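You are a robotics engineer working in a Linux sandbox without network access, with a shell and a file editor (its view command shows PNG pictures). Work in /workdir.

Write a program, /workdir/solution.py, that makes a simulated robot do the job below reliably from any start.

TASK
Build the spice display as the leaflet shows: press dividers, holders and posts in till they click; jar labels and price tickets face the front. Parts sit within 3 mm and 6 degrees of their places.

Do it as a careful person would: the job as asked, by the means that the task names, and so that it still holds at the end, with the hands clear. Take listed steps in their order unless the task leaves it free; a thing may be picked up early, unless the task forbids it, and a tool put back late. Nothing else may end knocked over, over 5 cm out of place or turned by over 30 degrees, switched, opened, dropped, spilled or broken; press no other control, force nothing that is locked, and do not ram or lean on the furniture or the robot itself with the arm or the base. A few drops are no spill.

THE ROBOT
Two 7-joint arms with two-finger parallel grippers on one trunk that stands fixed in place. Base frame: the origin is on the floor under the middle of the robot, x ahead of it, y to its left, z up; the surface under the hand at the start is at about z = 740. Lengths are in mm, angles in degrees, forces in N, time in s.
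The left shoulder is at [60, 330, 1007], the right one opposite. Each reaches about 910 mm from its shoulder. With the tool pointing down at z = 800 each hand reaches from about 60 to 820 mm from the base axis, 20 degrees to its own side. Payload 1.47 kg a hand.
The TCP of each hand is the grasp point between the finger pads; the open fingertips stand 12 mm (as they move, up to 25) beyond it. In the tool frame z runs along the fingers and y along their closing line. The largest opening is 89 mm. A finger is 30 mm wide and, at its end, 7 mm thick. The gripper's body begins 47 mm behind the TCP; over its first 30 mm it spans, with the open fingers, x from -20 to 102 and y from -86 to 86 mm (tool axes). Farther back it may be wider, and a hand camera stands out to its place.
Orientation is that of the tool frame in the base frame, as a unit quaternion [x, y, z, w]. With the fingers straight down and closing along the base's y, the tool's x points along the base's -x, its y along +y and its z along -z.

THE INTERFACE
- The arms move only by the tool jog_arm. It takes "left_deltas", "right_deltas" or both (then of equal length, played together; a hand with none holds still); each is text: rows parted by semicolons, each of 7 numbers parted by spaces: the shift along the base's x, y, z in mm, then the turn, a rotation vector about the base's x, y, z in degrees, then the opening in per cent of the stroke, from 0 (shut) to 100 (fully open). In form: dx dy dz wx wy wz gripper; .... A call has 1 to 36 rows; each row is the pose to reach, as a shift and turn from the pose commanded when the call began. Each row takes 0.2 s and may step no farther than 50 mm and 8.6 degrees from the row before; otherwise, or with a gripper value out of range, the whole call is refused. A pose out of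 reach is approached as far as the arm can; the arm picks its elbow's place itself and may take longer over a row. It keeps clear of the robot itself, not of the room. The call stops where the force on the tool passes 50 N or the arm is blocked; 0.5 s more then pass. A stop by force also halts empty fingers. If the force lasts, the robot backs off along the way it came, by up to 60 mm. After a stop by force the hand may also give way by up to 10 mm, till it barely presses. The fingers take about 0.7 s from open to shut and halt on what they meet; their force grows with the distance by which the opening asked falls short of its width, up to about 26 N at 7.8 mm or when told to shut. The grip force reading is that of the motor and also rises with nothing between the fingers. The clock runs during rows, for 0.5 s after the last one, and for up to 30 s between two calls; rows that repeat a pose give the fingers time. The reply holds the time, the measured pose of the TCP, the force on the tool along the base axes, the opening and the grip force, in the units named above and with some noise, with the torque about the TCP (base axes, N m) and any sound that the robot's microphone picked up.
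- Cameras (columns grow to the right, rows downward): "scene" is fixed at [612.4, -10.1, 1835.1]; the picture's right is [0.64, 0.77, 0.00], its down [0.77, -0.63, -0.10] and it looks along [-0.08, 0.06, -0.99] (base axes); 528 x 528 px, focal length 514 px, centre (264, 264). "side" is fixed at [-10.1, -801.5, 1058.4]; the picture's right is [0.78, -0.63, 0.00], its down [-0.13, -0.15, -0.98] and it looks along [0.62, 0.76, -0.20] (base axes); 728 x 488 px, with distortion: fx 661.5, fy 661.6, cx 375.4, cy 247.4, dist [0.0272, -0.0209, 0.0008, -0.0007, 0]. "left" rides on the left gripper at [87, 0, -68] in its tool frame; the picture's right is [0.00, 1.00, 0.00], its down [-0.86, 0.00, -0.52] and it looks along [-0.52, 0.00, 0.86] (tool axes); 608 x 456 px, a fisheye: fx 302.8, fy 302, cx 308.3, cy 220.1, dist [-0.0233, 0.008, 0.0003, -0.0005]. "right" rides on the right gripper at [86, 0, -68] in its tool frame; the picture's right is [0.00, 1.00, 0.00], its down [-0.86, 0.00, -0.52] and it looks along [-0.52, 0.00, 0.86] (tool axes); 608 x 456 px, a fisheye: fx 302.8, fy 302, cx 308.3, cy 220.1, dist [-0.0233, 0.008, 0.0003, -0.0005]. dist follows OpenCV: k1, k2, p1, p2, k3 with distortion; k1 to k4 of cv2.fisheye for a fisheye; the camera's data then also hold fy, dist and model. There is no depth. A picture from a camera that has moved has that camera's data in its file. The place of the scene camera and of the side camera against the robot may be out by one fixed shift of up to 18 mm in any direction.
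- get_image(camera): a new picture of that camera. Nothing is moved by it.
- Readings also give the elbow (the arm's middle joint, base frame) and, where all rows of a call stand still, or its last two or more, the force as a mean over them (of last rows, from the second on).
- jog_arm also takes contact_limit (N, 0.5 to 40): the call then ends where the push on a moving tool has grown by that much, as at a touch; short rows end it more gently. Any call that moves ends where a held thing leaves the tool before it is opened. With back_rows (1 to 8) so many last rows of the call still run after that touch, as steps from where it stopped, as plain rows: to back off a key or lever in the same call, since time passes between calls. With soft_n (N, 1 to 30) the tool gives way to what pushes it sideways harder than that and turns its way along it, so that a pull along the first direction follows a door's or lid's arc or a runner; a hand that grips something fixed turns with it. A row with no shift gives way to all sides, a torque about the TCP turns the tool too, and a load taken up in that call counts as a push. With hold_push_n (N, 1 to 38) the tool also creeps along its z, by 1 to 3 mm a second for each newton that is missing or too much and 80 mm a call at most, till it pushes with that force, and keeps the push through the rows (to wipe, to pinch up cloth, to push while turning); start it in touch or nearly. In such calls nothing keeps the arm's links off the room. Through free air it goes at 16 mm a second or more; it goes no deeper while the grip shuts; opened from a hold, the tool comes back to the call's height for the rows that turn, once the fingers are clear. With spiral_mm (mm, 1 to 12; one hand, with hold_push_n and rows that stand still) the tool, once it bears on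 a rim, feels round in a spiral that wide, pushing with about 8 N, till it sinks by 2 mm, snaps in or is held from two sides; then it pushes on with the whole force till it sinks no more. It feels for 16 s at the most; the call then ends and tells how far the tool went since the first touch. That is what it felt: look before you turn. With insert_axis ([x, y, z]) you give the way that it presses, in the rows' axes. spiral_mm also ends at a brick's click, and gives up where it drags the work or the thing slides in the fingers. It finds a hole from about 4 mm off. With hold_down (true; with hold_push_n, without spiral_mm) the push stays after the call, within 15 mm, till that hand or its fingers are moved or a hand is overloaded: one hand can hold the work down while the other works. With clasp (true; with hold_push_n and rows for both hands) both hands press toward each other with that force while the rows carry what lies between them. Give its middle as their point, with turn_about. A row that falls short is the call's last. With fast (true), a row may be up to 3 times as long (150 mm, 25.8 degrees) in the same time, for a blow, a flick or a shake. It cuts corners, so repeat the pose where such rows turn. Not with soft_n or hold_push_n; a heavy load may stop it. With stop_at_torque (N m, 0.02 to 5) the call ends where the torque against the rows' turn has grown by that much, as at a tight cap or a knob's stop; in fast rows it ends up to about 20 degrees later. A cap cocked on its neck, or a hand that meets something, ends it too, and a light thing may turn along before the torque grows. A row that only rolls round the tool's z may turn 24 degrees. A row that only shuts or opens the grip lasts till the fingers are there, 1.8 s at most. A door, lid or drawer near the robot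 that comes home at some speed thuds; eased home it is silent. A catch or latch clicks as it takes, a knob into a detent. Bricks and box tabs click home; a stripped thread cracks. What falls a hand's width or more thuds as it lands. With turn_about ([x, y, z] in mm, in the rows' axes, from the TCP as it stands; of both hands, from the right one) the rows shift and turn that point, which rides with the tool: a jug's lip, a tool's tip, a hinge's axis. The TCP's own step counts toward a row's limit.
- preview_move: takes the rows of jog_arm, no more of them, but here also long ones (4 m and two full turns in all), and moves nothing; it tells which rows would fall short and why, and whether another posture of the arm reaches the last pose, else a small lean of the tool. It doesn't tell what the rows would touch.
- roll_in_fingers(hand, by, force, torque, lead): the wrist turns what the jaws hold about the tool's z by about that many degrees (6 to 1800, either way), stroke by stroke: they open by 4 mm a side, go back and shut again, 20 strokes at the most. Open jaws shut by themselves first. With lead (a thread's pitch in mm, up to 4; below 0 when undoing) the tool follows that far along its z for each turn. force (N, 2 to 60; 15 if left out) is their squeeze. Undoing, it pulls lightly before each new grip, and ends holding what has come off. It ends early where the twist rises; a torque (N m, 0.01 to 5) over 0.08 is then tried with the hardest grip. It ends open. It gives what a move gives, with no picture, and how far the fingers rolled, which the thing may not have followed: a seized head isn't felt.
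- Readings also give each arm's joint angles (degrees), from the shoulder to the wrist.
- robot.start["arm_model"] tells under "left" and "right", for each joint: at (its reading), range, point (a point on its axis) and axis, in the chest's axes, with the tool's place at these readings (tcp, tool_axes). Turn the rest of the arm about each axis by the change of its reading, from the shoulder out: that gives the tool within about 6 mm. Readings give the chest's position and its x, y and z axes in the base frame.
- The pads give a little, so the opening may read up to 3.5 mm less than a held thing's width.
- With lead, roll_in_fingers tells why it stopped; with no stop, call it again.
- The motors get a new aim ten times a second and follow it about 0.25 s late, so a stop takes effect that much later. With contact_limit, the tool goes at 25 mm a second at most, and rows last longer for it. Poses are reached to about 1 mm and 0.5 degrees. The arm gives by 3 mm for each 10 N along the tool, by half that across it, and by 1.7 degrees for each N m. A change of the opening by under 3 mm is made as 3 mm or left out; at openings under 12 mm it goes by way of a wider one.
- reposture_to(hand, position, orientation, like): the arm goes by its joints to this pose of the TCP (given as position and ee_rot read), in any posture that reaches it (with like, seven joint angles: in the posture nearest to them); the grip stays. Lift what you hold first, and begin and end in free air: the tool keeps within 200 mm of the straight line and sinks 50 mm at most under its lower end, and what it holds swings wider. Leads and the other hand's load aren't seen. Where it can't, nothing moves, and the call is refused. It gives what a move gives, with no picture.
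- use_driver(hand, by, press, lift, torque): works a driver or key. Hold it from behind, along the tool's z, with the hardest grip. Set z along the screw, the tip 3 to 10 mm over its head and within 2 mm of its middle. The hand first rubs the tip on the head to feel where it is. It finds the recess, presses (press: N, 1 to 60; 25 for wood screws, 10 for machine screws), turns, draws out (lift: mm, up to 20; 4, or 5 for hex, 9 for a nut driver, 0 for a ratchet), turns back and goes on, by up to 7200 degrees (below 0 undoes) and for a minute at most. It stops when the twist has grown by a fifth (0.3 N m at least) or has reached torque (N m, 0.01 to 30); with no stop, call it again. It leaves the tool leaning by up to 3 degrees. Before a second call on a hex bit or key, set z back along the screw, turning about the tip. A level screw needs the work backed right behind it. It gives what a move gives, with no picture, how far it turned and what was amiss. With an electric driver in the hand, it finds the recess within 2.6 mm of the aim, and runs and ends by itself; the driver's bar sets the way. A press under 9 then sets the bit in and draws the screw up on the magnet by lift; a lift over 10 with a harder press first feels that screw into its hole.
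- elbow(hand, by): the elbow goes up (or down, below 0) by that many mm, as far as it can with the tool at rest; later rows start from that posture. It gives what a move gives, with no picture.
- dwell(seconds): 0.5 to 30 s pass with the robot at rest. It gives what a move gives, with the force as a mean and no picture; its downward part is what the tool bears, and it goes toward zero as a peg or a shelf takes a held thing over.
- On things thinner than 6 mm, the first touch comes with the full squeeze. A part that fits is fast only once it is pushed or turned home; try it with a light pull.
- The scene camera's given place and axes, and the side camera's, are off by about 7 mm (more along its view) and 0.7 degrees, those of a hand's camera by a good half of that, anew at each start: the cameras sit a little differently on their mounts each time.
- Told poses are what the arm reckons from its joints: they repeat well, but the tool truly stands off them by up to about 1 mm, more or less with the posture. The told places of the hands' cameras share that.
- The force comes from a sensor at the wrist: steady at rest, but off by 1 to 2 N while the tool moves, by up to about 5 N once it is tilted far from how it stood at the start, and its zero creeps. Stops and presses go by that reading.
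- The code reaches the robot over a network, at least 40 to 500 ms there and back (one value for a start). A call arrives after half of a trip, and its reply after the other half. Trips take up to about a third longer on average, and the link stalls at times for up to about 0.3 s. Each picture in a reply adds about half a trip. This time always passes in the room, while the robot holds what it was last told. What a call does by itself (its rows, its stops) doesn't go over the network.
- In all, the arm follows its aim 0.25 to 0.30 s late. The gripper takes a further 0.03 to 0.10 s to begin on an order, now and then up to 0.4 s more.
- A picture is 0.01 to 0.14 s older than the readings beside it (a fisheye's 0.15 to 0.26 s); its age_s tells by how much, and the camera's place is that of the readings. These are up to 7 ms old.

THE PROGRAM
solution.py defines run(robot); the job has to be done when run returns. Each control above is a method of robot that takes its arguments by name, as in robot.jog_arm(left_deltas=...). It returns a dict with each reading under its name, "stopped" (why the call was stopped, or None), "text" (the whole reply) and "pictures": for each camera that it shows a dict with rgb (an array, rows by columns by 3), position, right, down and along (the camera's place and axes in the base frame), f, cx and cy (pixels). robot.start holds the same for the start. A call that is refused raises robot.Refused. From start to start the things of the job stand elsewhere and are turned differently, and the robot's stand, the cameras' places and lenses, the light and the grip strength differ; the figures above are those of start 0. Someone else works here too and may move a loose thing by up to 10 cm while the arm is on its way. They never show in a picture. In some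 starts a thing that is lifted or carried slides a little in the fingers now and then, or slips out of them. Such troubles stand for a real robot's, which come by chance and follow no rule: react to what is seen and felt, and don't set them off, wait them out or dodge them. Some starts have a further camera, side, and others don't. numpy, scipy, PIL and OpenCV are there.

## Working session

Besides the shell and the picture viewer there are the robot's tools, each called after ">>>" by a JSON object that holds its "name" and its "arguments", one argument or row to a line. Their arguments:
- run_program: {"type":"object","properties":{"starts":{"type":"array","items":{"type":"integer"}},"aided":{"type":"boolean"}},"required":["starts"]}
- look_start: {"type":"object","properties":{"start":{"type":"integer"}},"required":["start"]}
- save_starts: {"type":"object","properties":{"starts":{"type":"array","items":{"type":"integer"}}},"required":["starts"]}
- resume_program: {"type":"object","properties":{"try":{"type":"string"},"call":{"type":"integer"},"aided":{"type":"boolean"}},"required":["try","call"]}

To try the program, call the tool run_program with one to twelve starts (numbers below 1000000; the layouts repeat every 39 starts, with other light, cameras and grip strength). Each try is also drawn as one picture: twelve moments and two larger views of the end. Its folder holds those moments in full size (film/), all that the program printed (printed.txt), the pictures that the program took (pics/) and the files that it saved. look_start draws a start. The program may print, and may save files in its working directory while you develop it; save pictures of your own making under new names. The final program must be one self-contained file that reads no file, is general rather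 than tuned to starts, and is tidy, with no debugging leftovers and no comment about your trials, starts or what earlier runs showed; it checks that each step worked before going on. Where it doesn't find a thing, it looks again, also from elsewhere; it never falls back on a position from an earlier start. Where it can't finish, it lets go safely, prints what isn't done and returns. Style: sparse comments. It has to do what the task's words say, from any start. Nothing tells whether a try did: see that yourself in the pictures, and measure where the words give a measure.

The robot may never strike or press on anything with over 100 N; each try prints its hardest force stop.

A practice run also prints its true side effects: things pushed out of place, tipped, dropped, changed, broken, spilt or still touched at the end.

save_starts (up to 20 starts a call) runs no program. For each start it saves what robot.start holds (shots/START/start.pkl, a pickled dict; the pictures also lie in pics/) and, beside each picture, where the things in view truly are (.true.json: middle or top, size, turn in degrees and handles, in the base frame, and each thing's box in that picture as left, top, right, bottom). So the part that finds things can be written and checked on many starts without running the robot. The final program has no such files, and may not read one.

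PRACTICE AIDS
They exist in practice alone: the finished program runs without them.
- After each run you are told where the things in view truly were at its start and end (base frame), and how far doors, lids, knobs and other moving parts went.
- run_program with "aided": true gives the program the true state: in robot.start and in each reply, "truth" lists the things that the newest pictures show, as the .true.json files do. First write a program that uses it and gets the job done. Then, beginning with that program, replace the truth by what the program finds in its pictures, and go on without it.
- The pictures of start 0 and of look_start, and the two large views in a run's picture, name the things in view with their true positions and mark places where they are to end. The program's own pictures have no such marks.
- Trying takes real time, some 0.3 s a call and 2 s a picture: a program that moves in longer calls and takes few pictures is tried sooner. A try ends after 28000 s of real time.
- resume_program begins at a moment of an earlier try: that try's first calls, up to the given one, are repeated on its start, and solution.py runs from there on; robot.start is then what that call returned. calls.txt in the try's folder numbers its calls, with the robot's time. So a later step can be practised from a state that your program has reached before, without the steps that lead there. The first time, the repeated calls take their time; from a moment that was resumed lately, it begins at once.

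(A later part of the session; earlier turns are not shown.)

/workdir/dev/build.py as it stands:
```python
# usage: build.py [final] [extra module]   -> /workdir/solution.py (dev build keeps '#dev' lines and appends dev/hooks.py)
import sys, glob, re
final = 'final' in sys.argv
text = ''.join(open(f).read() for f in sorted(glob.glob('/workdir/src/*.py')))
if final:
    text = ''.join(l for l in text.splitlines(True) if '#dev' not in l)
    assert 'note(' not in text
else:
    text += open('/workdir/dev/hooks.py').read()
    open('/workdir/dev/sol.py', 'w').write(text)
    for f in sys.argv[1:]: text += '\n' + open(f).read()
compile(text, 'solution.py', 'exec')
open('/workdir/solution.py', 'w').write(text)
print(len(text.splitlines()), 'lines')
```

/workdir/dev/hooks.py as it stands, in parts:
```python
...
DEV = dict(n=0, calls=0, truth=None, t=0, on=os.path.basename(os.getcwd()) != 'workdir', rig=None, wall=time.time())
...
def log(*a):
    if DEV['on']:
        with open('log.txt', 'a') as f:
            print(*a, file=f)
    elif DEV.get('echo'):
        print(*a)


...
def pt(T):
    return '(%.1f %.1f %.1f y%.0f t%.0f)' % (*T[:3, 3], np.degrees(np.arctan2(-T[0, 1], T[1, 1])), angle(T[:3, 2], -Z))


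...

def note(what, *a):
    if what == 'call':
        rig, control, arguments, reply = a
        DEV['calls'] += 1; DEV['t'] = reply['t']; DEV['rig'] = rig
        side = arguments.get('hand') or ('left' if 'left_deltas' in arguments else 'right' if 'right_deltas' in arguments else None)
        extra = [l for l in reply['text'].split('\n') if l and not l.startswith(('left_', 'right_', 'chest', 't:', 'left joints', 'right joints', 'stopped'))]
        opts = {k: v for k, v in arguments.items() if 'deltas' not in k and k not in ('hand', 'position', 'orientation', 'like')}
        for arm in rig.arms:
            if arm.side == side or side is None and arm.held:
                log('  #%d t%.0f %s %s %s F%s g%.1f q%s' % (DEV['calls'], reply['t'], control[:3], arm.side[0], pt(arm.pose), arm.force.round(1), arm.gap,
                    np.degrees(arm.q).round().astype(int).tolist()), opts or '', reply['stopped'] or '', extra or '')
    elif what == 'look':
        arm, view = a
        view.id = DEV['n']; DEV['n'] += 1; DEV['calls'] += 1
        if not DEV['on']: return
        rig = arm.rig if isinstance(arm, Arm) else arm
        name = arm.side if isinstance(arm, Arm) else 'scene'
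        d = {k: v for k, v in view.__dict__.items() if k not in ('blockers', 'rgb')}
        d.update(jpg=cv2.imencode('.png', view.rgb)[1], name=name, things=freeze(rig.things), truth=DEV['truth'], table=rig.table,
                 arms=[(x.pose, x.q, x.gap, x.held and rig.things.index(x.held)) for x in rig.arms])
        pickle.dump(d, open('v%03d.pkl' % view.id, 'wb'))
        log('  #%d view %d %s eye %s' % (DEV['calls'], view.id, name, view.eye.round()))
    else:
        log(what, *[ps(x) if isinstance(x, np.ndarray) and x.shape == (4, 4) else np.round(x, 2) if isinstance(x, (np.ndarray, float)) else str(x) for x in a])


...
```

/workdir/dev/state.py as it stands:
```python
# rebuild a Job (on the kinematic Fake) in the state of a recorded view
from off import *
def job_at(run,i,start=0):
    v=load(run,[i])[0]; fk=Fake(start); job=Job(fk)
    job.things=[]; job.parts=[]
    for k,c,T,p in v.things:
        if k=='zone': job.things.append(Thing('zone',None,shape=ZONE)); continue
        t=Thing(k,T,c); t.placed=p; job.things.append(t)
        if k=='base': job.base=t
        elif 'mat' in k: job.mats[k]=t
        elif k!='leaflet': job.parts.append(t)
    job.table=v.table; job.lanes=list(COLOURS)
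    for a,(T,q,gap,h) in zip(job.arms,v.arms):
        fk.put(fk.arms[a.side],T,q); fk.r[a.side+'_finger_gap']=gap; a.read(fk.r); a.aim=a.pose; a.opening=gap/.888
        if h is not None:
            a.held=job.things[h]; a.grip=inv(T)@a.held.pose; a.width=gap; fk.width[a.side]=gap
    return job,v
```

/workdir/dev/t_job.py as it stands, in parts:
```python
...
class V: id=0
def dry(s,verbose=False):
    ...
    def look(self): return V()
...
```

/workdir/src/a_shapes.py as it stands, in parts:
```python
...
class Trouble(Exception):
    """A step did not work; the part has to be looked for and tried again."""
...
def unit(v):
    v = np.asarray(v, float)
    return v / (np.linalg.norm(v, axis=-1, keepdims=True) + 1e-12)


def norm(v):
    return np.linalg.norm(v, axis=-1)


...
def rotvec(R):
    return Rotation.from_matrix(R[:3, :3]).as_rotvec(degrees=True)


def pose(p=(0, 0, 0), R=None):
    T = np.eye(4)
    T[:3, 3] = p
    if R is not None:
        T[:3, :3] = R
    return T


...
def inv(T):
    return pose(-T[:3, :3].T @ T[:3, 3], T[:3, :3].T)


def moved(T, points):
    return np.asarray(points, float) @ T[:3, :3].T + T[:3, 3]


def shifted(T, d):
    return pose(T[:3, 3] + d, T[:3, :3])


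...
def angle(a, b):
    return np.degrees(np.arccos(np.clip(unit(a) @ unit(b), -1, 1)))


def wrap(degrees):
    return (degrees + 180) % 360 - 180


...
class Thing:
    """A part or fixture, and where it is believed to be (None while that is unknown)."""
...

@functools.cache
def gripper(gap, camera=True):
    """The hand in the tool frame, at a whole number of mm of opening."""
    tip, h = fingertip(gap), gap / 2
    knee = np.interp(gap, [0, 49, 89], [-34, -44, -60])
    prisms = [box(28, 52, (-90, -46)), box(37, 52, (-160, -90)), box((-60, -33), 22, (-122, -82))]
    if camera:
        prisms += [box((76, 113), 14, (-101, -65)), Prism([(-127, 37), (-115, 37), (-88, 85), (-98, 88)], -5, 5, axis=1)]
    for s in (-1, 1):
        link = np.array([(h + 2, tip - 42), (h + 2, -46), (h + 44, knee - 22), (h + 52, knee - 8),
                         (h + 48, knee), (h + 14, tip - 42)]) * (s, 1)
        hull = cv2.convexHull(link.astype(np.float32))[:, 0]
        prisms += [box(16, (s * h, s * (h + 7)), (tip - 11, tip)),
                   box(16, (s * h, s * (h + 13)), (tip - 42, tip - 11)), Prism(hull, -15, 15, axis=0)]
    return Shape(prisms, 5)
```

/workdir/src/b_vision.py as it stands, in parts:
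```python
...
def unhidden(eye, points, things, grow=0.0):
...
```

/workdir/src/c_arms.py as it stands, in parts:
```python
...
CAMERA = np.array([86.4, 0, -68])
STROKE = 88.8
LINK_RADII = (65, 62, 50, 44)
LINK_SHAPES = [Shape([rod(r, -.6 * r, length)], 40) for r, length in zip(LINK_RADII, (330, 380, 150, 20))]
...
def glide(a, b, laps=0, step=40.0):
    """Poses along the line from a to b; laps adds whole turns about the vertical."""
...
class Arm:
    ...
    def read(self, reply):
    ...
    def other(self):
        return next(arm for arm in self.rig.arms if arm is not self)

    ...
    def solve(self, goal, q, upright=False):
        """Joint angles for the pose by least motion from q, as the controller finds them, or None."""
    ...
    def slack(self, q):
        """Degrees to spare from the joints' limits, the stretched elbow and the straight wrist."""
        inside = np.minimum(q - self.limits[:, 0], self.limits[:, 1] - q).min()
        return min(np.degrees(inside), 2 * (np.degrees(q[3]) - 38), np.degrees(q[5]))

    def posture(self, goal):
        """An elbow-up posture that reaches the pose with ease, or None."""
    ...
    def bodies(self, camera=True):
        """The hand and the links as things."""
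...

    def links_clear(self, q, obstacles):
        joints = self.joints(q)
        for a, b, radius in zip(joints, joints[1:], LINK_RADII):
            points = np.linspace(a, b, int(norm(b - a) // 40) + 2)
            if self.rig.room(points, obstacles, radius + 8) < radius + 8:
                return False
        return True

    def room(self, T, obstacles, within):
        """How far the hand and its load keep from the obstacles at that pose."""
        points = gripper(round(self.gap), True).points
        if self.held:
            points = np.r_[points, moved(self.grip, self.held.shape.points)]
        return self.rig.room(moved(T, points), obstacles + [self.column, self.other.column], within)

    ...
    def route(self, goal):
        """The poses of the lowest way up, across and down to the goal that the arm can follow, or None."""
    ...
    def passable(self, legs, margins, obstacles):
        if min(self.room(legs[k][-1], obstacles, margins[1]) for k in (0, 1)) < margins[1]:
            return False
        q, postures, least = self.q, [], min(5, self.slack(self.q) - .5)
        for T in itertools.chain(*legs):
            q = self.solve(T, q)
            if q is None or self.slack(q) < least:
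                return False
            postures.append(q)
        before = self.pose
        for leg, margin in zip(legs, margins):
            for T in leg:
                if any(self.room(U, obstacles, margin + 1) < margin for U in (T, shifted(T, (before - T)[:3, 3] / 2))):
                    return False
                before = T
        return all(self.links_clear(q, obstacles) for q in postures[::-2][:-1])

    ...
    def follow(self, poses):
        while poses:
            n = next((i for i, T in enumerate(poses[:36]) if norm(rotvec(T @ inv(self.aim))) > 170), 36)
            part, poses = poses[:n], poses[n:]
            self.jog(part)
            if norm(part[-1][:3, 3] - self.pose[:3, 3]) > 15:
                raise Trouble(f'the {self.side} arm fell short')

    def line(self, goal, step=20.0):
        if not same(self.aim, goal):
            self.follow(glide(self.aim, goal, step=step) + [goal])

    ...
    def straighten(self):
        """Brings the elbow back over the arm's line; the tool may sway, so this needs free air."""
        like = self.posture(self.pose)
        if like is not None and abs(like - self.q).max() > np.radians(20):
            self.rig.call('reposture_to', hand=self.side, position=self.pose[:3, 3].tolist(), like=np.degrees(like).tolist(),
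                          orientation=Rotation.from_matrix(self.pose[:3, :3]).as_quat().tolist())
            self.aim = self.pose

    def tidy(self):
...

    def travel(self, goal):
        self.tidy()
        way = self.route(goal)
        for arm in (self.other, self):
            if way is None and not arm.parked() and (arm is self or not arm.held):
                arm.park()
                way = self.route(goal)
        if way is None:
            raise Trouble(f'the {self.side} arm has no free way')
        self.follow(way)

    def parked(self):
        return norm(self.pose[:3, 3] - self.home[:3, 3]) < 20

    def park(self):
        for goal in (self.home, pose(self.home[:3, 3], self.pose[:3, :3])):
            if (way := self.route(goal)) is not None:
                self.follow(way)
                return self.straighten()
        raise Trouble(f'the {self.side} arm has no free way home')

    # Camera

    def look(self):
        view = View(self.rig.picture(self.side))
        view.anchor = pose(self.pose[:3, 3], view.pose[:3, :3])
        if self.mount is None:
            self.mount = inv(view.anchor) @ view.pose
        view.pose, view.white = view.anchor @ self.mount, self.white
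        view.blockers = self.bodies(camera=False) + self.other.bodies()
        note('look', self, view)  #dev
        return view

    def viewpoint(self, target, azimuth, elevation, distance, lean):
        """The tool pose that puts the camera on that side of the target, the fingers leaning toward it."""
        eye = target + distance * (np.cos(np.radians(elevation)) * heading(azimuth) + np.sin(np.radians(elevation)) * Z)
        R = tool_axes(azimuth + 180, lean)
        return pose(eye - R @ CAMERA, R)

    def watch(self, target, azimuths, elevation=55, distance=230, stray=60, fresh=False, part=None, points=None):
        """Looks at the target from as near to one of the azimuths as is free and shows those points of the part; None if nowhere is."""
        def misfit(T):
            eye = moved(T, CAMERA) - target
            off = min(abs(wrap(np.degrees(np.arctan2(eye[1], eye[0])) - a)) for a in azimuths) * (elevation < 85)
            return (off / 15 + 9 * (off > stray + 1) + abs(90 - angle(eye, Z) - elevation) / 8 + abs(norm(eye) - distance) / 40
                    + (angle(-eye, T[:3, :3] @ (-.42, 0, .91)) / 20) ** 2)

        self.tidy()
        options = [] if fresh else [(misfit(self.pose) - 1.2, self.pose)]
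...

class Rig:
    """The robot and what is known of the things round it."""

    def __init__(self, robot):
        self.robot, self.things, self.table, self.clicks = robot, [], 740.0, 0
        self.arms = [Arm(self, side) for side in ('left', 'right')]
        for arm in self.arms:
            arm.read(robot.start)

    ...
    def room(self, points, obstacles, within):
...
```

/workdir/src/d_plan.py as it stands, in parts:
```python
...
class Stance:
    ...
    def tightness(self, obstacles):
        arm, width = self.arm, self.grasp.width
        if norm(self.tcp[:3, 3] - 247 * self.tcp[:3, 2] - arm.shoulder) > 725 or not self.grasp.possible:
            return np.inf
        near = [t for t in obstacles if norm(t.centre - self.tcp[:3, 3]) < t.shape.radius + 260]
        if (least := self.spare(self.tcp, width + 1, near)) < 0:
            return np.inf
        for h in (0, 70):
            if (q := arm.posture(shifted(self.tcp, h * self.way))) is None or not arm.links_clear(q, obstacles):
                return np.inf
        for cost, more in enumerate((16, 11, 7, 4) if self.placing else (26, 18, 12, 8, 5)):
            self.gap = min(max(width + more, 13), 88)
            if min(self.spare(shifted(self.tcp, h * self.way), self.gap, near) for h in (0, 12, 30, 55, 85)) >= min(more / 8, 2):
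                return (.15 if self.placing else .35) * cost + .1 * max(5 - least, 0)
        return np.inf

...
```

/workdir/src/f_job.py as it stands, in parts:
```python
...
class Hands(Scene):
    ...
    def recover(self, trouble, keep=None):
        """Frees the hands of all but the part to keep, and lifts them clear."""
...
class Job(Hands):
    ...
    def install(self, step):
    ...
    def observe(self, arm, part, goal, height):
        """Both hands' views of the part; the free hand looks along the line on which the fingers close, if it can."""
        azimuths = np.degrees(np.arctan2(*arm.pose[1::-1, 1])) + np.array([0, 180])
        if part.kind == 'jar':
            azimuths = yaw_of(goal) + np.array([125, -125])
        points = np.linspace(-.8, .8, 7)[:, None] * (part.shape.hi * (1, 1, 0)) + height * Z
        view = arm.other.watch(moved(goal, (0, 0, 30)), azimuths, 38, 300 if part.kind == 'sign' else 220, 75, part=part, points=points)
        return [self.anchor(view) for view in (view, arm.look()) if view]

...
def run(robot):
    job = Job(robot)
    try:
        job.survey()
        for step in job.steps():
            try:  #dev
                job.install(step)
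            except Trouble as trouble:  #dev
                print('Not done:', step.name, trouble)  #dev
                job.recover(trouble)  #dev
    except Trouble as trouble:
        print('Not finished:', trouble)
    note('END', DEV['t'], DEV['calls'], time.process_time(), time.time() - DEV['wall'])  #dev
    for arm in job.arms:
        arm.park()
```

```bash
cd /workdir/dev; export OMP_NUM_THREADS=1 OPENBLAS_NUM_THREADS=1; (python3 t_job.py $(seq 0 2 38) > /tmp/p1.txt & python3 t_job.py $(seq 1 2 37) > /tmp/p2.txt; wait); cat /tmp/p1.txt /tmp/p2.txt | sort -n | cut -c1-330
```

```text
0 [568  10] T646 cpu28 holder 3 74s ! 0/38/27; sign 33s !;
1 [618  60] T679 cpu27 holder 3 77s ! 0/38/26;
2 [668 -40] T741 cpu39 holder 1 67s ! 0/38/32; holder 2 70s ASIDE-sign ! 0/28/26; holder 3 26s ! 14/27/27; front yellow jar 54s ASIDE-jar 35/38/32;
3 [618  60] T728 cpu30 holder 2 78s ! 0/38/26; holder 3 76s ! 0/38/26;
4 [518  60] T766 cpu40 holder 2 79s ! 0/38/27; holder 3 68s ASIDE-sign ! 0/38/32;
5 [618  10] T685 cpu27 holder 3 81s ! 0/38/26;
6 [568 160] T706 cpu29 holder 3 81s ! 0/38/27;
7 [568  60] T633 cpu34 holder 1 33s ! 0/38/32; holder 3 46s ASIDE-sign ! 29/35/28;
8 [518 110] T619 cpu26 sign 33s !;
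9 [618 160] T730 cpu40 front yellow jar 58s ASIDE-jar 35/38/32;
10 [618  60] T712 cpu26 holder 1 35s ! 15/38/27; holder 2 39s ! 15/38/27; holder 3 100s ASIDE-sign ! 0/38/26;
11 [618 160] T682 cpu29
12 [568 -40] T653 cpu23 holder 3 75s ! 0/38/26;
13 [618  60] T634 cpu23
14 [618  60] T679 cpu25 holder 3 80s ! 0/38/26;
15 [618  60] T629 cpu22
16 [568  10] T611 cpu24 sign 33s !;
17 [568  10] T625 cpu23 sign 33s !;
18 [568 -40] T641 cpu30 holder 1 62s ASIDE-sign ! 0/28/26; holder 2 26s ! 14/27/27; holder 3 28s ! 0/28/26;
19 [618  60] T649 cpu24
20 [568  10] T674 cpu29 holder 1 32s ! 15/38/27; holder 2 26s ! 29/35/28; holder 3 79s ! 0/38/26; sign 34s !;
21 [568 110] T657 cpu24 holder 1 32s ! 0/38/32; holder 2 28s ! 15/38/26; holder 3 27s ! 29/35/28;
22 [518  10] T642 cpu24 holder 3 26s ! 29/34/29;
23 [568  10] T655 cpu25 holder 3 77s ! 0/38/27; sign 33s !;
24 [568  10] T655 cpu25 holder 3 77s ! 0/38/27; sign 33s !;
25 [618 -40] T715 cpu27 holder 3 78s ! 0/38/27;
26 [468 -90] T618 cpu22 holder 1 33s ! 0/38/27; holder 2 28s ! 16/37/27; holder 3 27s ! 29/34/29;
27 [518 160] T688 cpu25 holder 1 42s ! 0/38/27; holder 2 27s ! 16/37/27;
28 [618  10] T688 cpu25 holder 3 79s ! 0/38/27;
29 [568  10] T652 cpu26 holder 3 80s ! 0/38/27; sign 33s !;
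30 [568  10] T652 cpu25 holder 3 77s ! 0/38/26; sign 33s !;
31 [518 160] T714 cpu28 holder 3 81s ! 0/38/27;
32 [618 110] T676 cpu24 holder 3 77s ! 0/38/26;
33 [618  60] T707 cpu27 holder 1 35s ! 15/38/27; holder 2 40s ! 15/38/27; holder 3 77s ! 0/38/26;
34 [568 110] T614 cpu25 holder 1 32s ! 0/38/32; holder 3 26s ! 29/35/28;
35 [618 110] T665 cpu24 holder 1 36s ! 0/38/32; holder 2 26s ! 13/37/33; holder 3 36s ! 0/28/26; sign 70s ASIDE-sign 15/28/30;
36 [618 110] T742 cpu37 holder 1 39s ! 0/38/32; holder 2 76s ! 0/38/26; holder 3 64s ASIDE-sign ! 0/38/32;
37 [518  60] T679 cpu23 holder 1 32s ! 0/38/27; holder 2 28s ! 16/37/27; holder 3 29s ! 0/38/32;
38 [568 110] T624 cpu23 holder 1 41s ! 0/38/32; holder 2 26s ! 13/37/33; holder 3 28s ! 0/38/32;
```

```bash
cd /workdir; python3 - <<'EOF'
p='src/c_arms.py'; s=open(p).read()
a=s.index('        def misfit(T):'); b=s.index('class Rig:')
s=s[:a]+'''        @functools.cache
        def misplaced(*eye):
            d = eye - target
            off = min(abs(wrap(np.degrees(np.arctan2(d[1], d[0])) - a)) for a in azimuths) * (elevation < 85)
            hidden = 1 - unhidden(np.array(eye), moved(part.pose, points), solid).mean() if part else 0
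            return off / 15 + 9 * (off > stray + 1) + abs(90 - angle(d, Z) - elevation) / 8 + abs(norm(d) - distance) / 40 + 9 * hidden

        def misfit(T):
            eye = moved(T, CAMERA)
            return misplaced(*eye.round()) + (angle(target - eye, T[:3, :3] @ (-.42, 0, .91)) / 20) ** 2

        self.tidy()
        obstacles, tries = self.obstacles(), 0
        solid = [t for t in obstacles if t.kind != 'zone' and t is not part]
        options = [] if fresh else [(misfit(self.pose) - 1.2, self.pose)]
        for centre, da, de, dd, aim in itertools.product(azimuths, range(-stray, stray + 1, 15), (0, -10, 12, 25),
                                                         (0, 45, 100), (10, 25, 40)):
            lean = 90 - (elevation + de) - aim
            if elevation + de <= 90 and -30 <= lean <= 50:
                T = self.viewpoint(target, centre + da, elevation + de, distance + dd, lean)
                options.append((misfit(T) + abs(da) / 60 + abs(lean) / 40 + norm(rotvec(T @ inv(self.pose))) / 150, T))
        for cost, T in sorted(options, key=lambda option: option[0]):
            if cost > 15 or tries == 12:
                break
            if T is self.pose:
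                return self.look()
            if (q := self.posture(T)) is None or self.room(T, obstacles, 18) < 18 or not self.links_clear(q, obstacles):
                continue
            if (way := self.route(T)) is not None:
                self.follow(way)
                return self.look()
            tries += 1
        return None


'''+s[b:]
s=s.replace("as is free and shows those points of the part; None if nowhere is.","as is free and shows those points of the part.")
open(p,'w').write(s)
p='src/f_job.py'; s=open(p).read()
s=s.replace("points = np.linspace(-.8, .8, 7)[:, None] * (part.shape.hi * (1, 1, 0)) + height * Z","points = np.outer((-.95, -.8, .8, .95), part.shape.hi * (1, 1, 0)) + height * Z")
s=s.replace("38, 300 if part.kind == 'sign' else 220,","38, 290 if part.kind == 'sign' else 250,")
open(p,'w').write(s)
EOF
python3 dev/build.py; cd dev; export OMP_NUM_THREADS=1 OPENBLAS_NUM_THREADS=1; (python3 t_job.py 0 26 v > /tmp/p1.txt & python3 t_job.py 8 v > /tmp/p2.txt; wait); cat /tmp/p1.txt /tmp/p2.txt
```

```text
1973 lines
0 [568  10] T505 cpu53 divider 1 27s 0/38/29; divider 2 27s 0/38/29; divider 3 27s 0/38/29; divider 4 27s 0/38/29; post 1 35s 0/38/29; post 2 29s 0/38/25; holder 1 32s 0/38/29; holder 2 28s 0/50/29; holder 3 6s TROUBLE(the left arm has no free way home) FAILED; red ticket 6s TROUBLE(the right arm has no free way home) FAILED; yellow ticket 6s TROUBLE(the right arm has no free way home) FAILED; green ticket 6s TROUBLE(the right arm has no free way home) FAILED; back red jar 26s !; back green jar 39s 20/38/30; back yellow jar 40s 25/38/30; front red jar 30s 35/38/30; front green jar 36s 20/38/30; front yellow jar 29s 35/38/30; sign 33s !;
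26 [468 -90] T558 cpu39 divider 1 27s 0/38/29; divider 2 27s 0/38/29; divider 3 27s 0/38/29; divider 4 27s 0/38/29; post 1 35s 0/38/25; post 2 30s 0/38/25; holder 1 33s 0/38/30; holder 2 28s 0/38/30; holder 3 28s 0/50/29; red ticket 6s TROUBLE(the right arm has no free way home) FAILED; yellow ticket 6s TROUBLE(the right arm has no free way home) FAILED; green ticket 6s TROUBLE(the right arm has no free way home) FAILED; back red jar 49s 35/38/29 35/38/30; back green jar 36s 10/38/30; back yellow jar 30s 25/38/30; front red jar 35s 20/38/30; front green jar 41s 50/38/29; front yellow jar 32s 35/38/30; sign 41s 15/38/34;
8 [518 110] T620 cpu34 divider 1 28s 0/38/29; divider 2 27s 0/38/29; divider 3 27s 0/38/29; divider 4 27s 0/38/29; post 1 35s 0/38/30; post 2 29s 0/38/29; holder 1 32s 0/38/29; holder 2 27s 0/38/29; holder 3 35s 0/38/29; red ticket 40s 0/28/25; yellow ticket 40s 0/28/25; green ticket 26s 15/27/26; back red jar 38s 35/38/30; back green jar 35s 35/38/29; back yellow jar 28s 25/38/29; front red jar 29s 33/35/32; front green jar 36s 35/38/29; front yellow jar 29s 35/38/29; sign 33s !;
```

```bash
cd /workdir/dev; export OMP_NUM_THREADS=1 OPENBLAS_NUM_THREADS=1; cat > /tmp/t.py <<'EOF'
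import sys; sys.path.insert(0,'/workdir/dev')
from t_job import *
P=Arm.park
def park(self):
    try: P(self)
    except Trouble:
        print(self.side,pt(self.pose),np.degrees(self.q).round(),self.slack(self.q), np.degrees(self.limits).round().tolist())
        for rise in (0,50,150):
          for leg in ([glide(self.pose,shifted(self.pose,rise*Z))+glide(shifted(self.pose,rise*Z),self.home)]):
            q=self.q
            for i,T in enumerate(leg):
                q=self.solve(T,q)
                if q is None or self.slack(q)<5 or not self.links_clear(q,self.obstacles()) or self.room(T,self.obstacles(),14)<14: print(rise,i,pt(T),None if q is None else (np.degrees(q).round(),self.links_clear(q,self.obstacles()),self.room(T,self.obstacles(),14))); break
        sys.exit()
Arm.park=park
DEV['on']=False
dry(int(sys.argv[1]))
EOF
python3 /tmp/t.py 0 & python3 /tmp/t.py 26; wait
```

```text
right (398.0 -148.0 827.3 y-90 t0) [ -3.  -3.  31. 146.   2.  37. -63.] 35.45608505424087 [[-175.0, 175.0], [-116.0, 118.0], [-175.0, 175.0], [-3.0, 181.0], [-175.0, 175.0], [-95.0, 178.0], [-175.0, 175.0]]
0 0 (398.0 -148.0 827.3 y-90 t0) (array([ -3.,  -3.,  31., 146.,   2.,  37., -63.]), False, np.float64(10.5))
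50 0 (398.0 -148.0 839.8 y-90 t0) (array([ -3.,  -5.,  31., 145.,   4.,  39., -65.]), False, 14)
150 0 (398.0 -148.0 839.8 y-90 t0) (array([ -3.,  -5.,  31., 145.,   4.,  39., -65.]), False, 14)
left (586.6 10.0 970.7 y180 t15) [ 25.  48.   8.  45.   2. 100.  31.] 14.759919365628079 [[-175.0, 175.0], [-116.0, 118.0], [-175.0, 175.0], [-3.0, 181.0], [-175.0, 175.0], [-95.0, 178.0], [-175.0, 175.0]]
0 2 (578.7 45.5 974.9 y180 t14) (array([22., 37.,  8., 62.,  2., 93., 28.]), True, np.float64(7.837533379714998))
50 1 (586.6 10.0 1008.2 y180 t15) None
150 1 (586.6 10.0 1008.2 y180 t15) None
```

```bash
cd /workdir; python3 - <<'EOF'
p='src/c_arms.py'; s=open(p).read()
def rep(old,new):
    global s; assert old in s, old; s=s.replace(old,new)
a=s.index('    def links_clear('); b=s.index('    def room(self, T')
s=s[:a]+'''    def link_room(self, q, obstacles):
        """How far the links keep from the obstacles, up to ample."""
        joints = self.joints(q)
        return min(self.rig.room(np.linspace(a, b, int(norm(b - a) // 40) + 2), obstacles, radius + AMPLE) - radius
                   for a, b, radius in zip(joints, joints[1:], LINK_RADII))

'''+s[b:]
rep("LINK_RADII = (65, 62, 50, 44)","LINK_RADII, AMPLE = (65, 62, 50, 44), 8")
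rep('''        return all(self.links_clear(q, obstacles) for q in postures[::-2][:-1])''',
'''        least = min(AMPLE, self.link_room(self.q, obstacles) - 2)
        return all(self.link_room(q, obstacles) >= least for q in postures[::-2])''')
rep("        least = min(AMPLE, self.link_room(self.q, obstacles) - 2)","        least = self.link_room(self.q, obstacles) - 2")
rep("or not self.links_clear(q, obstacles):","or self.link_room(q, obstacles) < AMPLE:")
rep('''        obstacles, tries = self.obstacles(), 0
        solid = [t for t in obstacles if t.kind != 'zone' and t is not part]
''','''        obstacles, tries = self.obstacles(), 0
        solid = [t for t in obstacles if t.kind != 'zone' and t is not part]
        obstacles += [Thing(t.kind, shifted(t.pose, h * Z), shape=t.shape) for t in self.other.bodies() for h in (-20, 45)]
''')
rep('''            if T is self.pose:
                return self.look()
            if (q := self.posture(T)) is None or self.room(T, obstacles, 18) < 18 or self.link_room(q, obstacles) < AMPLE:
                continue
            if (way''','''            q = self.q if T is self.pose else self.posture(T)
            if q is None or self.room(T, obstacles, 16) < (8 if T is self.pose else 16) or self.link_room(q, obstacles) < AMPLE:
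                continue
            if T is self.pose:
                return self.look()
            if (way''')
a=s.index('    def travel(self'); b=s.index('    # Camera')
s=s[:a]+'''    def travel(self, goal):
        self.tidy()
        way = self.route(goal)
        for arm in (self.other, self):
            if way is None and not arm.parked() and (arm is self or not arm.held):
                arm.park()
                way = self.route(goal)
        if way is None:
            raise Trouble(f'the {self.side} arm has no free way')
        self.follow(way)

    def parked(self):
        return norm(self.pose[:3, 3] - self.home[:3, 3]) < 20

    def go_home(self):
        for goal in (self.home, pose(self.home[:3, 3], self.pose[:3, :3])):
            if (way := self.route(goal)) is not None:
                self.follow(way)
                self.straighten()
                return True
        return False

    def back_off(self):
        """Moves a little in whichever direction gains most room; tells whether any was free."""
        obstacles = self.obstacles()
        margin = min(self.room(self.aim, obstacles, 5), 5) - 1
        goals = [shifted(self.aim, 70 * unit(d)) for d in itertools.product((0, -1, 1), (self.outward, 0), (1, 0, -1)) if any(d)]
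        free = [T for T in goals if self.passable([glide(self.aim, T, step=15)] * 1, [margin], obstacles)]
        if free:
            self.line(max(free, key=lambda T: self.room(T, obstacles, 50) - norm((T - self.home)[:3, 3]) / 3))
        return bool(free)

    def park(self):
        for _ in range(4):
            if self.go_home():
                return
            if (self.other.held or self.other.parked() or not self.other.go_home()) and not self.back_off():
                break
        raise Trouble(f'the {self.side} arm has no free way home')

'''+s[b:]
rep("[glide(self.aim, T, step=15)] * 1","[glide(self.aim, T, step=15)]")
rep('''        if min(self.room(legs[k][-1], obstacles, margins[1]) for k in (0, 1)) < margins[1]:
            return False
''','''        if any(self.room(leg[-1], obstacles, max(margins)) < max(margins) for leg in legs[:-1]):
            return False
''')
open(p,'w').write(s)
p='src/d_plan.py'; s=open(p).read()
rep("or not arm.links_clear(q, obstacles):","or arm.link_room(q, obstacles) < AMPLE:")
open(p,'w').write(s)
EOF
python3 dev/build.py; cd dev; export OMP_NUM_THREADS=1 OPENBLAS_NUM_THREADS=1; (python3 t_job.py 0 26 2 4 6 10 18 20 22 > /tmp/p1.txt & python3 t_job.py 8 1 3 9 21 27 33 35 36 > /tmp/p2.txt; wait); cat /tmp/p1.txt /tmp/p2.txt | cut -c1-300
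```

```text
1993 lines
0 [568  10] T673 cpu33 sign 33s !;
26 [468 -90] T626 cpu32 holder 3 28s !;
2 [668 -40] T744 cpu38 holder 2 71s ASIDE-sign 15/28/25; front yellow jar 56s ASIDE-jar 35/38/29;
4 [518  60] T702 cpu36 holder 3 66s ASIDE-sign 15/38/29;
6 [568 160] T730 cpu28
10 [618  60] T685 cpu24 holder 3 102s ASIDE-sign 0/38/30;
18 [568 -40] T664 cpu32 holder 1 74s ASIDE-sign 15/38/29 0/28/25;
20 [568  10] T648 cpu31 sign 34s !;
22 [518  10] T656 cpu27
8 [518 110] T621 cpu32 sign 33s !;
1 [618  60] T660 cpu27
3 [618  60] T710 cpu28
9 [618 160] T734 cpu39 front yellow jar 58s ASIDE-jar 35/38/30;
21 [568 110] T705 cpu25
27 [518 160] T699 cpu24
33 [618  60] T678 cpu26
35 [618 110] T657 cpu25 sign 67s ASIDE-sign 15/28/34;
36 [618 110] T719 cpu36 holder 3 64s ASIDE-sign 15/38/30;
```

```bash
cd /workdir/dev; export OMP_NUM_THREADS=1 OPENBLAS_NUM_THREADS=1; cat > /tmp/t.py <<'EOF'
import sys; sys.path.insert(0,'/workdir/dev')
from t_job import *
import collections
W=Arm.watch; RT=Arm.route; C=collections.Counter()
def route(self,g):
    r=RT(self,g)
    if r is None: C['noroute']+=1; last.append((pt(self.pose),np.degrees(self.q).round(),pt(g)))
    return r
last=[]
def watch(self,*a,**k):
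    C.clear(); last.clear(); v=W(self,*a,**k)
    if v is None: print(k['part'],C,pt(self.other.pose),np.degrees(self.other.q).round(),last[:2],self.room(self.pose,self.obstacles(),30),self.link_room(self.q,self.obstacles()))
    return v
Arm.watch=watch; Arm.route=route
DEV['on']=False
dry(int(sys.argv[1]))
EOF
python3 /tmp/t.py 0 & python3 /tmp/t.py 26; wait
```

```text
sign Counter({'noroute': 12}) (636.0 6.6 956.6 y-90 t15) [  3.  40.  36.  72. -10.  66. -56.] [('(537.0 10.0 888.0 y-180 t0)', array([20., 25., 16., 98., -8., 58., 39.]), '(515.3 10.0 1060.2 y0 t27)'), ('(537.0 10.0 888.0 y-180 t0)', array([20., 25., 16., 98., -8., 58., 39.]), '(479.9 10.0 1087.9 y0 t27)')] -13.12784001807293 -2.955338386083831
sign Counter({'noroute': 12}) (636.0 6.6 979.6 y-90 t15) [  3.  39.  36.  69. -10.  69. -56.] [('(537.0 10.0 888.0 y-180 t0)', array([20., 25., 16., 98., -8., 58., 39.]), '(515.3 10.0 1060.2 y0 t27)'), ('(537.0 10.0 888.0 y-180 t0)', array([20., 25., 16., 98., -8., 58., 39.]), '(506.1 10.0 1033.0 y0 t12)')] -6.455044251249117 -17.53546806978885
0 [568  10] T673 cpu33 sign 33s !;
holder Counter({'noroute': 12}) (398.0 -148.0 807.0 y-90 t0) [  2.   1.  26. 146.  -1.  33. -61.] [('(487.1 -90.0 920.6 y180 t27)', array([ 28.,  53.,  21.,  49.,   2., 100.,  44.]), '(290.1 -85.7 948.3 y-30 t27)'), ('(487.1 -90.0 920.6 y180 t27)', array([ 28.,  53.,  21.,  49.,   2., 100.,  44.]), '(235.8 -104.5 982.1 y-15 t27)')] 17.443663153602515 8
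holder Counter({'noroute': 12}) (398.0 -148.0 827.3 y-90 t0) [  2.  -3.  26. 146.   2.  37. -63.] [('(487.1 -90.0 920.6 y180 t27)', array([ 28.,  53.,  21.,  49.,   2., 100.,  44.]), '(247.5 -148.0 924.2 y-0 t37)'), ('(487.1 -90.0 920.6 y180 t27)', array([ 28.,  53.,  21.,  49.,   2., 100.,  44.]), '(291.0 -119.3 903.1 y-15 t37)')] 17.44366315360245 8
26 [468 -90] T626 cpu33 holder 3 28s !;
```

```bash
cd /workdir; python3 - <<'EOF'
p='src/c_arms.py'; s=open(p).read()
def rep(old,new):
    global s; assert old in s, old; s=s.replace(old,new)
rep('''            tries += 1
''','''            tries += 1
            if tries == 3 and not self.parked() and self.go_home():
                return self.watch(target, azimuths, elevation, distance, stray, True, part, points)
''')
rep('''        self.tidy()
        way = self.route(goal)
''','''        if not self.other.held and norm((goal - self.other.pose)[:2, 3]) < 125:
            self.other.park()
        self.tidy()
        way = self.route(goal)
''')
open(p,'w').write(s)
EOF
python3 dev/build.py; cd dev; export OMP_NUM_THREADS=1 OPENBLAS_NUM_THREADS=1; (python3 t_job.py 0 26 20 > /tmp/p1.txt & python3 t_job.py 8 13 12 > /tmp/p2.txt; wait); cat /tmp/p1.txt /tmp/p2.txt | cut -c1-300
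```

```text
1997 lines
0 [568  10] T681 cpu28
26 [468 -90] T640 cpu23
20 [568  10] T656 cpu27
8 [518 110] T625 cpu26
13 [618  60] T633 cpu25
12 [568 -40] T657 cpu26
```

```bash
cd /workdir; python3 - <<'EOF'
p='dev/hooks.py'; s=open(p).read()
s=s.replace('''def note(what, *a):
''','''class Skip(Exception):
    pass


STEP_LIMIT, RUN_LIMIT = 200, 1600


def note(what, *a):
    if what == 'STEP':
        DEV['until'] = DEV['t'] + STEP_LIMIT
        if DEV['t'] > RUN_LIMIT and DEV['on']: raise Trouble('dev time limit')
''')
s=s.replace('''    elif what == 'look':''','''        if DEV['on'] and DEV['t'] > DEV.get('until', 1e9):
            DEV['until'] = 1e9; raise Skip('dev step limit')
    elif what == 'look':''')
s=s.replace("opts or '', reply['stopped'] or '', extra or '')","' '.join(map(str, opts.values())), (reply['stopped'] or '').split('; the comm')[0].replace('the force on the tool changed by as much as was asked', 'touch').replace('stopped in ', ''), ' '.join(extra))")
open(p,'w').write(s)
p='src/f_job.py'; s=open(p).read()
s=s.replace('''            try:  #dev
                job.install(step)
            except Trouble as trouble:  #dev
                print('Not done:', step.name, trouble)  #dev
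                job.recover(trouble)  #dev
''','''            job.install(step)
''')
open(p,'w').write(s)
open('dev/hooks.py','a').write('''
_install = Job.install


def _dev_install(self, step):
    try:
        _install(self, step)
    except (Skip, Trouble) as trouble:
        if 'dev time' in str(trouble) or not DEV['on']: raise
        DEV['until'] = 1e9
        print('Not done:', step.name, trouble); log('SKIP', step.name, trouble)
        self.recover(trouble)


Job.install = _dev_install
''')
EOF
python3 dev/build.py
```

```text
2020 lines
```

>>> {"name": "run_program", "arguments": {
  "starts": [13,0,17,2],
  "aided": true
}}

```text
start 13: the program ran to its end; ended at 1178 s after 557 calls; force stops 0; side effects: none; picture: runs/012_start13/film.png
truly, at the start (base frame, mm): header sign middle [664.0, -240.0, 779.0], turned -90.0 degrees; red price ticket middle [498.0, 280.0, 770.0], turned -90.0 degrees; chilli flake jar middle [698.0, 360.0, 794.0], turned -76.0 degrees; chilli flake jar middle [598.0, 440.0, 794.0], turned -112.0 degrees; yellow price ticket middle [498.0, 440.0, 770.0], turned -90.0 degrees; five spice jar middle [698.0, 280.0, 794.0], turned -82.0 degrees; five spice jar middle [598.0, 360.0, 794.0], turned -65.0 degrees; green price ticket middle [498.0, 360.0, 770.0], turned -90.0 degrees; green pepper jar middle [698.0, 440.0, 794.0], turned -100.0 degrees; green pepper jar middle [598.0, 280.0, 794.0], turned -107.0 degrees; lane divider middle [518.0, -162.0, 768.0], turned -90.0 degrees; lane divider middle [518.0, -214.0, 768.0], turned -90.0 degrees; lane divider middle [518.0, -266.0, 768.0], turned -90.0 degrees; lane divider middle [518.0, -318.0, 768.0], turned -90.0 degrees; ticket holder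 middle [613.0, -158.0, 758.0], turned -90.0 degrees; ticket holder middle [613.0, -240.0, 758.0], turned -90.0 degrees
truly, at the end (base frame, mm): header sign middle [686.0, 61.0, 901.0], turned -90.0 degrees; red price ticket middle [547.0, 118.0, 780.0], turned -89.0 degrees; chilli flake jar middle [639.0, 119.0, 800.0], turned -90.0 degrees; chilli flake jar middle [585.0, 119.0, 800.0], turned -85.0 degrees; yellow price ticket middle [548.0, 61.0, 780.0], turned -89.0 degrees; five spice jar middle [586.0, 61.0, 800.0], turned -83.0 degrees; five spice jar middle [639.0, 60.0, 800.0], turned -86.0 degrees; green price ticket middle [548.0, 2.0, 780.0], turned -89.0 degrees; green pepper jar middle [586.0, 2.0, 800.0], turned -87.0 degrees; green pepper jar middle [637.0, 3.0, 800.0], turned -92.0 degrees; lane divider middle [609.0, 148.0, 774.0], turned -90.0 degrees; lane divider middle [609.0, 90.0, 774.0], turned -90.0 degrees; lane divider middle [610.0, 32.0, 774.0], turned -90.0 degrees; lane divider middle [610.0, -26.0, 774.0], turned -89.0 degrees; ticket holder middle [548.0, 61.0, 764.0], turned -90.0 degrees; ticket holder middle [547.0, 119.0, 764.0], turned -90.0 degrees

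start 0: the program ran to its end; ended at 1360 s after 538 calls; force stops 0; side effects: none; picture: runs/012_start0/film.png
truly, at the start (base frame, mm): header sign middle [614.0, -290.0, 779.0], turned -90.0 degrees; red price ticket middle [448.0, 230.0, 770.0], turned -90.0 degrees; chilli flake jar middle [648.0, 310.0, 794.0], turned -76.0 degrees; chilli flake jar middle [548.0, 390.0, 794.0], turned -112.0 degrees; yellow price ticket middle [448.0, 390.0, 770.0], turned -90.0 degrees; five spice jar middle [648.0, 230.0, 794.0], turned -82.0 degrees; five spice jar middle [548.0, 310.0, 794.0], turned -65.0 degrees; green price ticket middle [448.0, 310.0, 770.0], turned -90.0 degrees; green pepper jar middle [648.0, 390.0, 794.0], turned -100.0 degrees; green pepper jar middle [548.0, 230.0, 794.0], turned -107.0 degrees; lane divider middle [468.0, -212.0, 768.0], turned -90.0 degrees; lane divider middle [468.0, -264.0, 768.0], turned -90.0 degrees; lane divider middle [468.0, -316.0, 768.0], turned -90.0 degrees; lane divider middle [468.0, -368.0, 768.0], turned -90.0 degrees; ticket holder middle [563.0, -208.0, 758.0], turned -90.0 degrees; ticket holder middle [563.0, -290.0, 758.0], turned -90.0 degrees
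truly, at the end (base frame, mm): header sign middle [635.0, 12.0, 901.0], turned -90.0 degrees; red price ticket middle [497.0, 69.0, 780.0], turned -89.0 degrees; chilli flake jar middle [537.0, 69.0, 800.0], turned -164.0 degrees; chilli flake jar middle [588.0, 70.0, 800.0], turned -83.0 degrees; yellow price ticket middle [498.0, 11.0, 780.0], turned -91.0 degrees; five spice jar middle [537.0, 11.0, 800.0], turned -84.0 degrees; five spice jar middle [591.0, 11.0, 800.0], turned -89.0 degrees; green price ticket middle [498.0, -47.0, 780.0], turned -89.0 degrees; green pepper jar middle [538.0, -49.0, 800.0], turned -85.0 degrees; green pepper jar middle [585.0, -47.0, 800.0], turned -84.0 degrees; lane divider middle [559.0, 98.0, 774.0], turned -90.0 degrees; lane divider middle [560.0, 40.0, 774.0], turned -90.0 degrees; lane divider middle [560.0, -18.0, 774.0], turned -90.0 degrees; lane divider middle [560.0, -76.0, 774.0], turned -90.0 degrees; ticket holder middle [498.0, 11.0, 764.0], turned -90.0 degrees; ticket holder middle [497.0, 69.0, 764.0], turned -90.0 degrees

start 17: the program ran to its end; ended at 1267 s after 552 calls; force stops 0; side effects: none; picture: runs/012_start17/film.png
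truly, at the start (base frame, mm): header sign middle [614.0, -290.0, 779.0], turned -90.0 degrees; red price ticket middle [454.0, 228.0, 770.0], turned -87.0 degrees; chilli flake jar middle [649.0, 320.0, 794.0], turned -73.0 degrees; chilli flake jar middle [544.0, 394.0, 794.0], turned -109.0 degrees; yellow price ticket middle [445.0, 388.0, 770.0], turned -87.0 degrees; five spice jar middle [653.0, 240.0, 794.0], turned -79.0 degrees; five spice jar middle [549.0, 314.0, 794.0], turned -62.0 degrees; green price ticket middle [449.0, 308.0, 770.0], turned -87.0 degrees; green pepper jar middle [644.0, 400.0, 794.0], turned -97.0 degrees; green pepper jar middle [553.0, 234.0, 794.0], turned -104.0 degrees; lane divider middle [468.0, -212.0, 768.0], turned -90.0 degrees; lane divider middle [468.0, -264.0, 768.0], turned -90.0 degrees; lane divider middle [468.0, -316.0, 768.0], turned -90.0 degrees; lane divider middle [468.0, -368.0, 768.0], turned -90.0 degrees; ticket holder middle [563.0, -208.0, 758.0], turned -90.0 degrees; ticket holder middle [563.0, -290.0, 758.0], turned -90.0 degrees
truly, at the end (base frame, mm): header sign middle [636.0, 10.0, 901.0], turned -90.0 degrees; red price ticket middle [498.0, 67.0, 780.0], turned -90.0 degrees; chilli flake jar middle [590.0, 69.0, 800.0], turned -88.0 degrees; chilli flake jar middle [536.0, 69.0, 800.0], turned -90.0 degrees; yellow price ticket middle [498.0, 12.0, 780.0], turned -89.0 degrees; five spice jar middle [537.0, 11.0, 800.0], turned -84.0 degrees; five spice jar middle [587.0, 9.0, 800.0], turned -86.0 degrees; green price ticket middle [498.0, -48.0, 780.0], turned -90.0 degrees; green pepper jar middle [537.0, -49.0, 800.0], turned -86.0 degrees; green pepper jar middle [589.0,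 -48.0, 800.0], turned -88.0 degrees; lane divider middle [560.0, 97.0, 774.0], turned -90.0 degrees; lane divider middle [560.0, 39.0, 774.0], turned -90.0 degrees; lane divider middle [560.0, -19.0, 774.0], turned -90.0 degrees; lane divider middle [560.0, -77.0, 774.0], turned -90.0 degrees; ticket holder middle [498.0, 11.0, 764.0], turned -90.0 degrees; ticket holder middle [498.0, 68.0, 764.0], turned -90.0 degrees

start 2: the program ran to its end; ended at 1106 s after 497 calls; force stops 0; side effects: none; picture: runs/012_start2/film.png
truly, at the start (base frame, mm): header sign middle [694.0, -336.0, 779.0], turned 90.0 degrees; red price ticket middle [539.0, 179.0, 770.0], turned -88.0 degrees; chilli flake jar middle [736.0, 265.0, 794.0], turned -74.0 degrees; chilli flake jar middle [634.0, 342.0, 794.0], turned -110.0 degrees; yellow price ticket middle [534.0, 339.0, 770.0], turned -88.0 degrees; five spice jar middle [739.0, 185.0, 794.0], turned -80.0 degrees; five spice jar middle [636.0, 262.0, 794.0], turned -63.0 degrees; green price ticket middle [536.0, 259.0, 770.0], turned -88.0 degrees; green pepper jar middle [734.0, 344.0, 794.0], turned -98.0 degrees; green pepper jar middle [639.0, 182.0, 794.0], turned -105.0 degrees; lane divider middle [568.0, -262.0, 768.0], turned -90.0 degrees; lane divider middle [568.0, -314.0, 768.0], turned -90.0 degrees; lane divider middle [568.0, -366.0, 768.0], turned -90.0 degrees; lane divider middle [568.0, -418.0, 768.0], turned -90.0 degrees; ticket holder middle [703.0, -196.0, 746.0], turned 15.0 degrees; ticket holder middle [663.0, -340.0, 758.0], turned -90.0 degrees
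truly, at the end (base frame, mm): header sign middle [735.0, -40.0, 901.0], turned 90.0 degrees; red price ticket middle [599.0, 18.0, 781.0], turned -89.0 degrees; chilli flake jar middle [637.0, 17.0, 800.0], turned -88.0 degrees; chilli flake jar middle [689.0, 17.0, 800.0], turned -90.0 degrees; yellow price ticket middle [599.0, -40.0, 780.0], turned -90.0 degrees; five spice jar middle [637.0, -40.0, 800.0], turned -83.0 degrees; five spice jar middle [688.0, -41.0, 800.0], turned -89.0 degrees; green price ticket middle [598.0, -99.0, 780.0], turned -89.0 degrees; green pepper jar middle [637.0, -99.0, 800.0], turned -87.0 degrees; green pepper jar middle [689.0, -98.0, 800.0], turned -91.0 degrees; lane divider middle [660.0, 47.0, 774.0], turned -90.0 degrees; lane divider middle [660.0, -11.0, 774.0], turned -90.0 degrees; lane divider middle [660.0, -69.0, 774.0], turned -90.0 degrees; lane divider middle [660.0, -127.0, 774.0], turned -90.0 degrees; ticket holder middle [598.0, 18.0, 765.0], turned -90.0 degrees; ticket holder middle [598.0, -40.0, 764.0], turned -90.0 degrees
```

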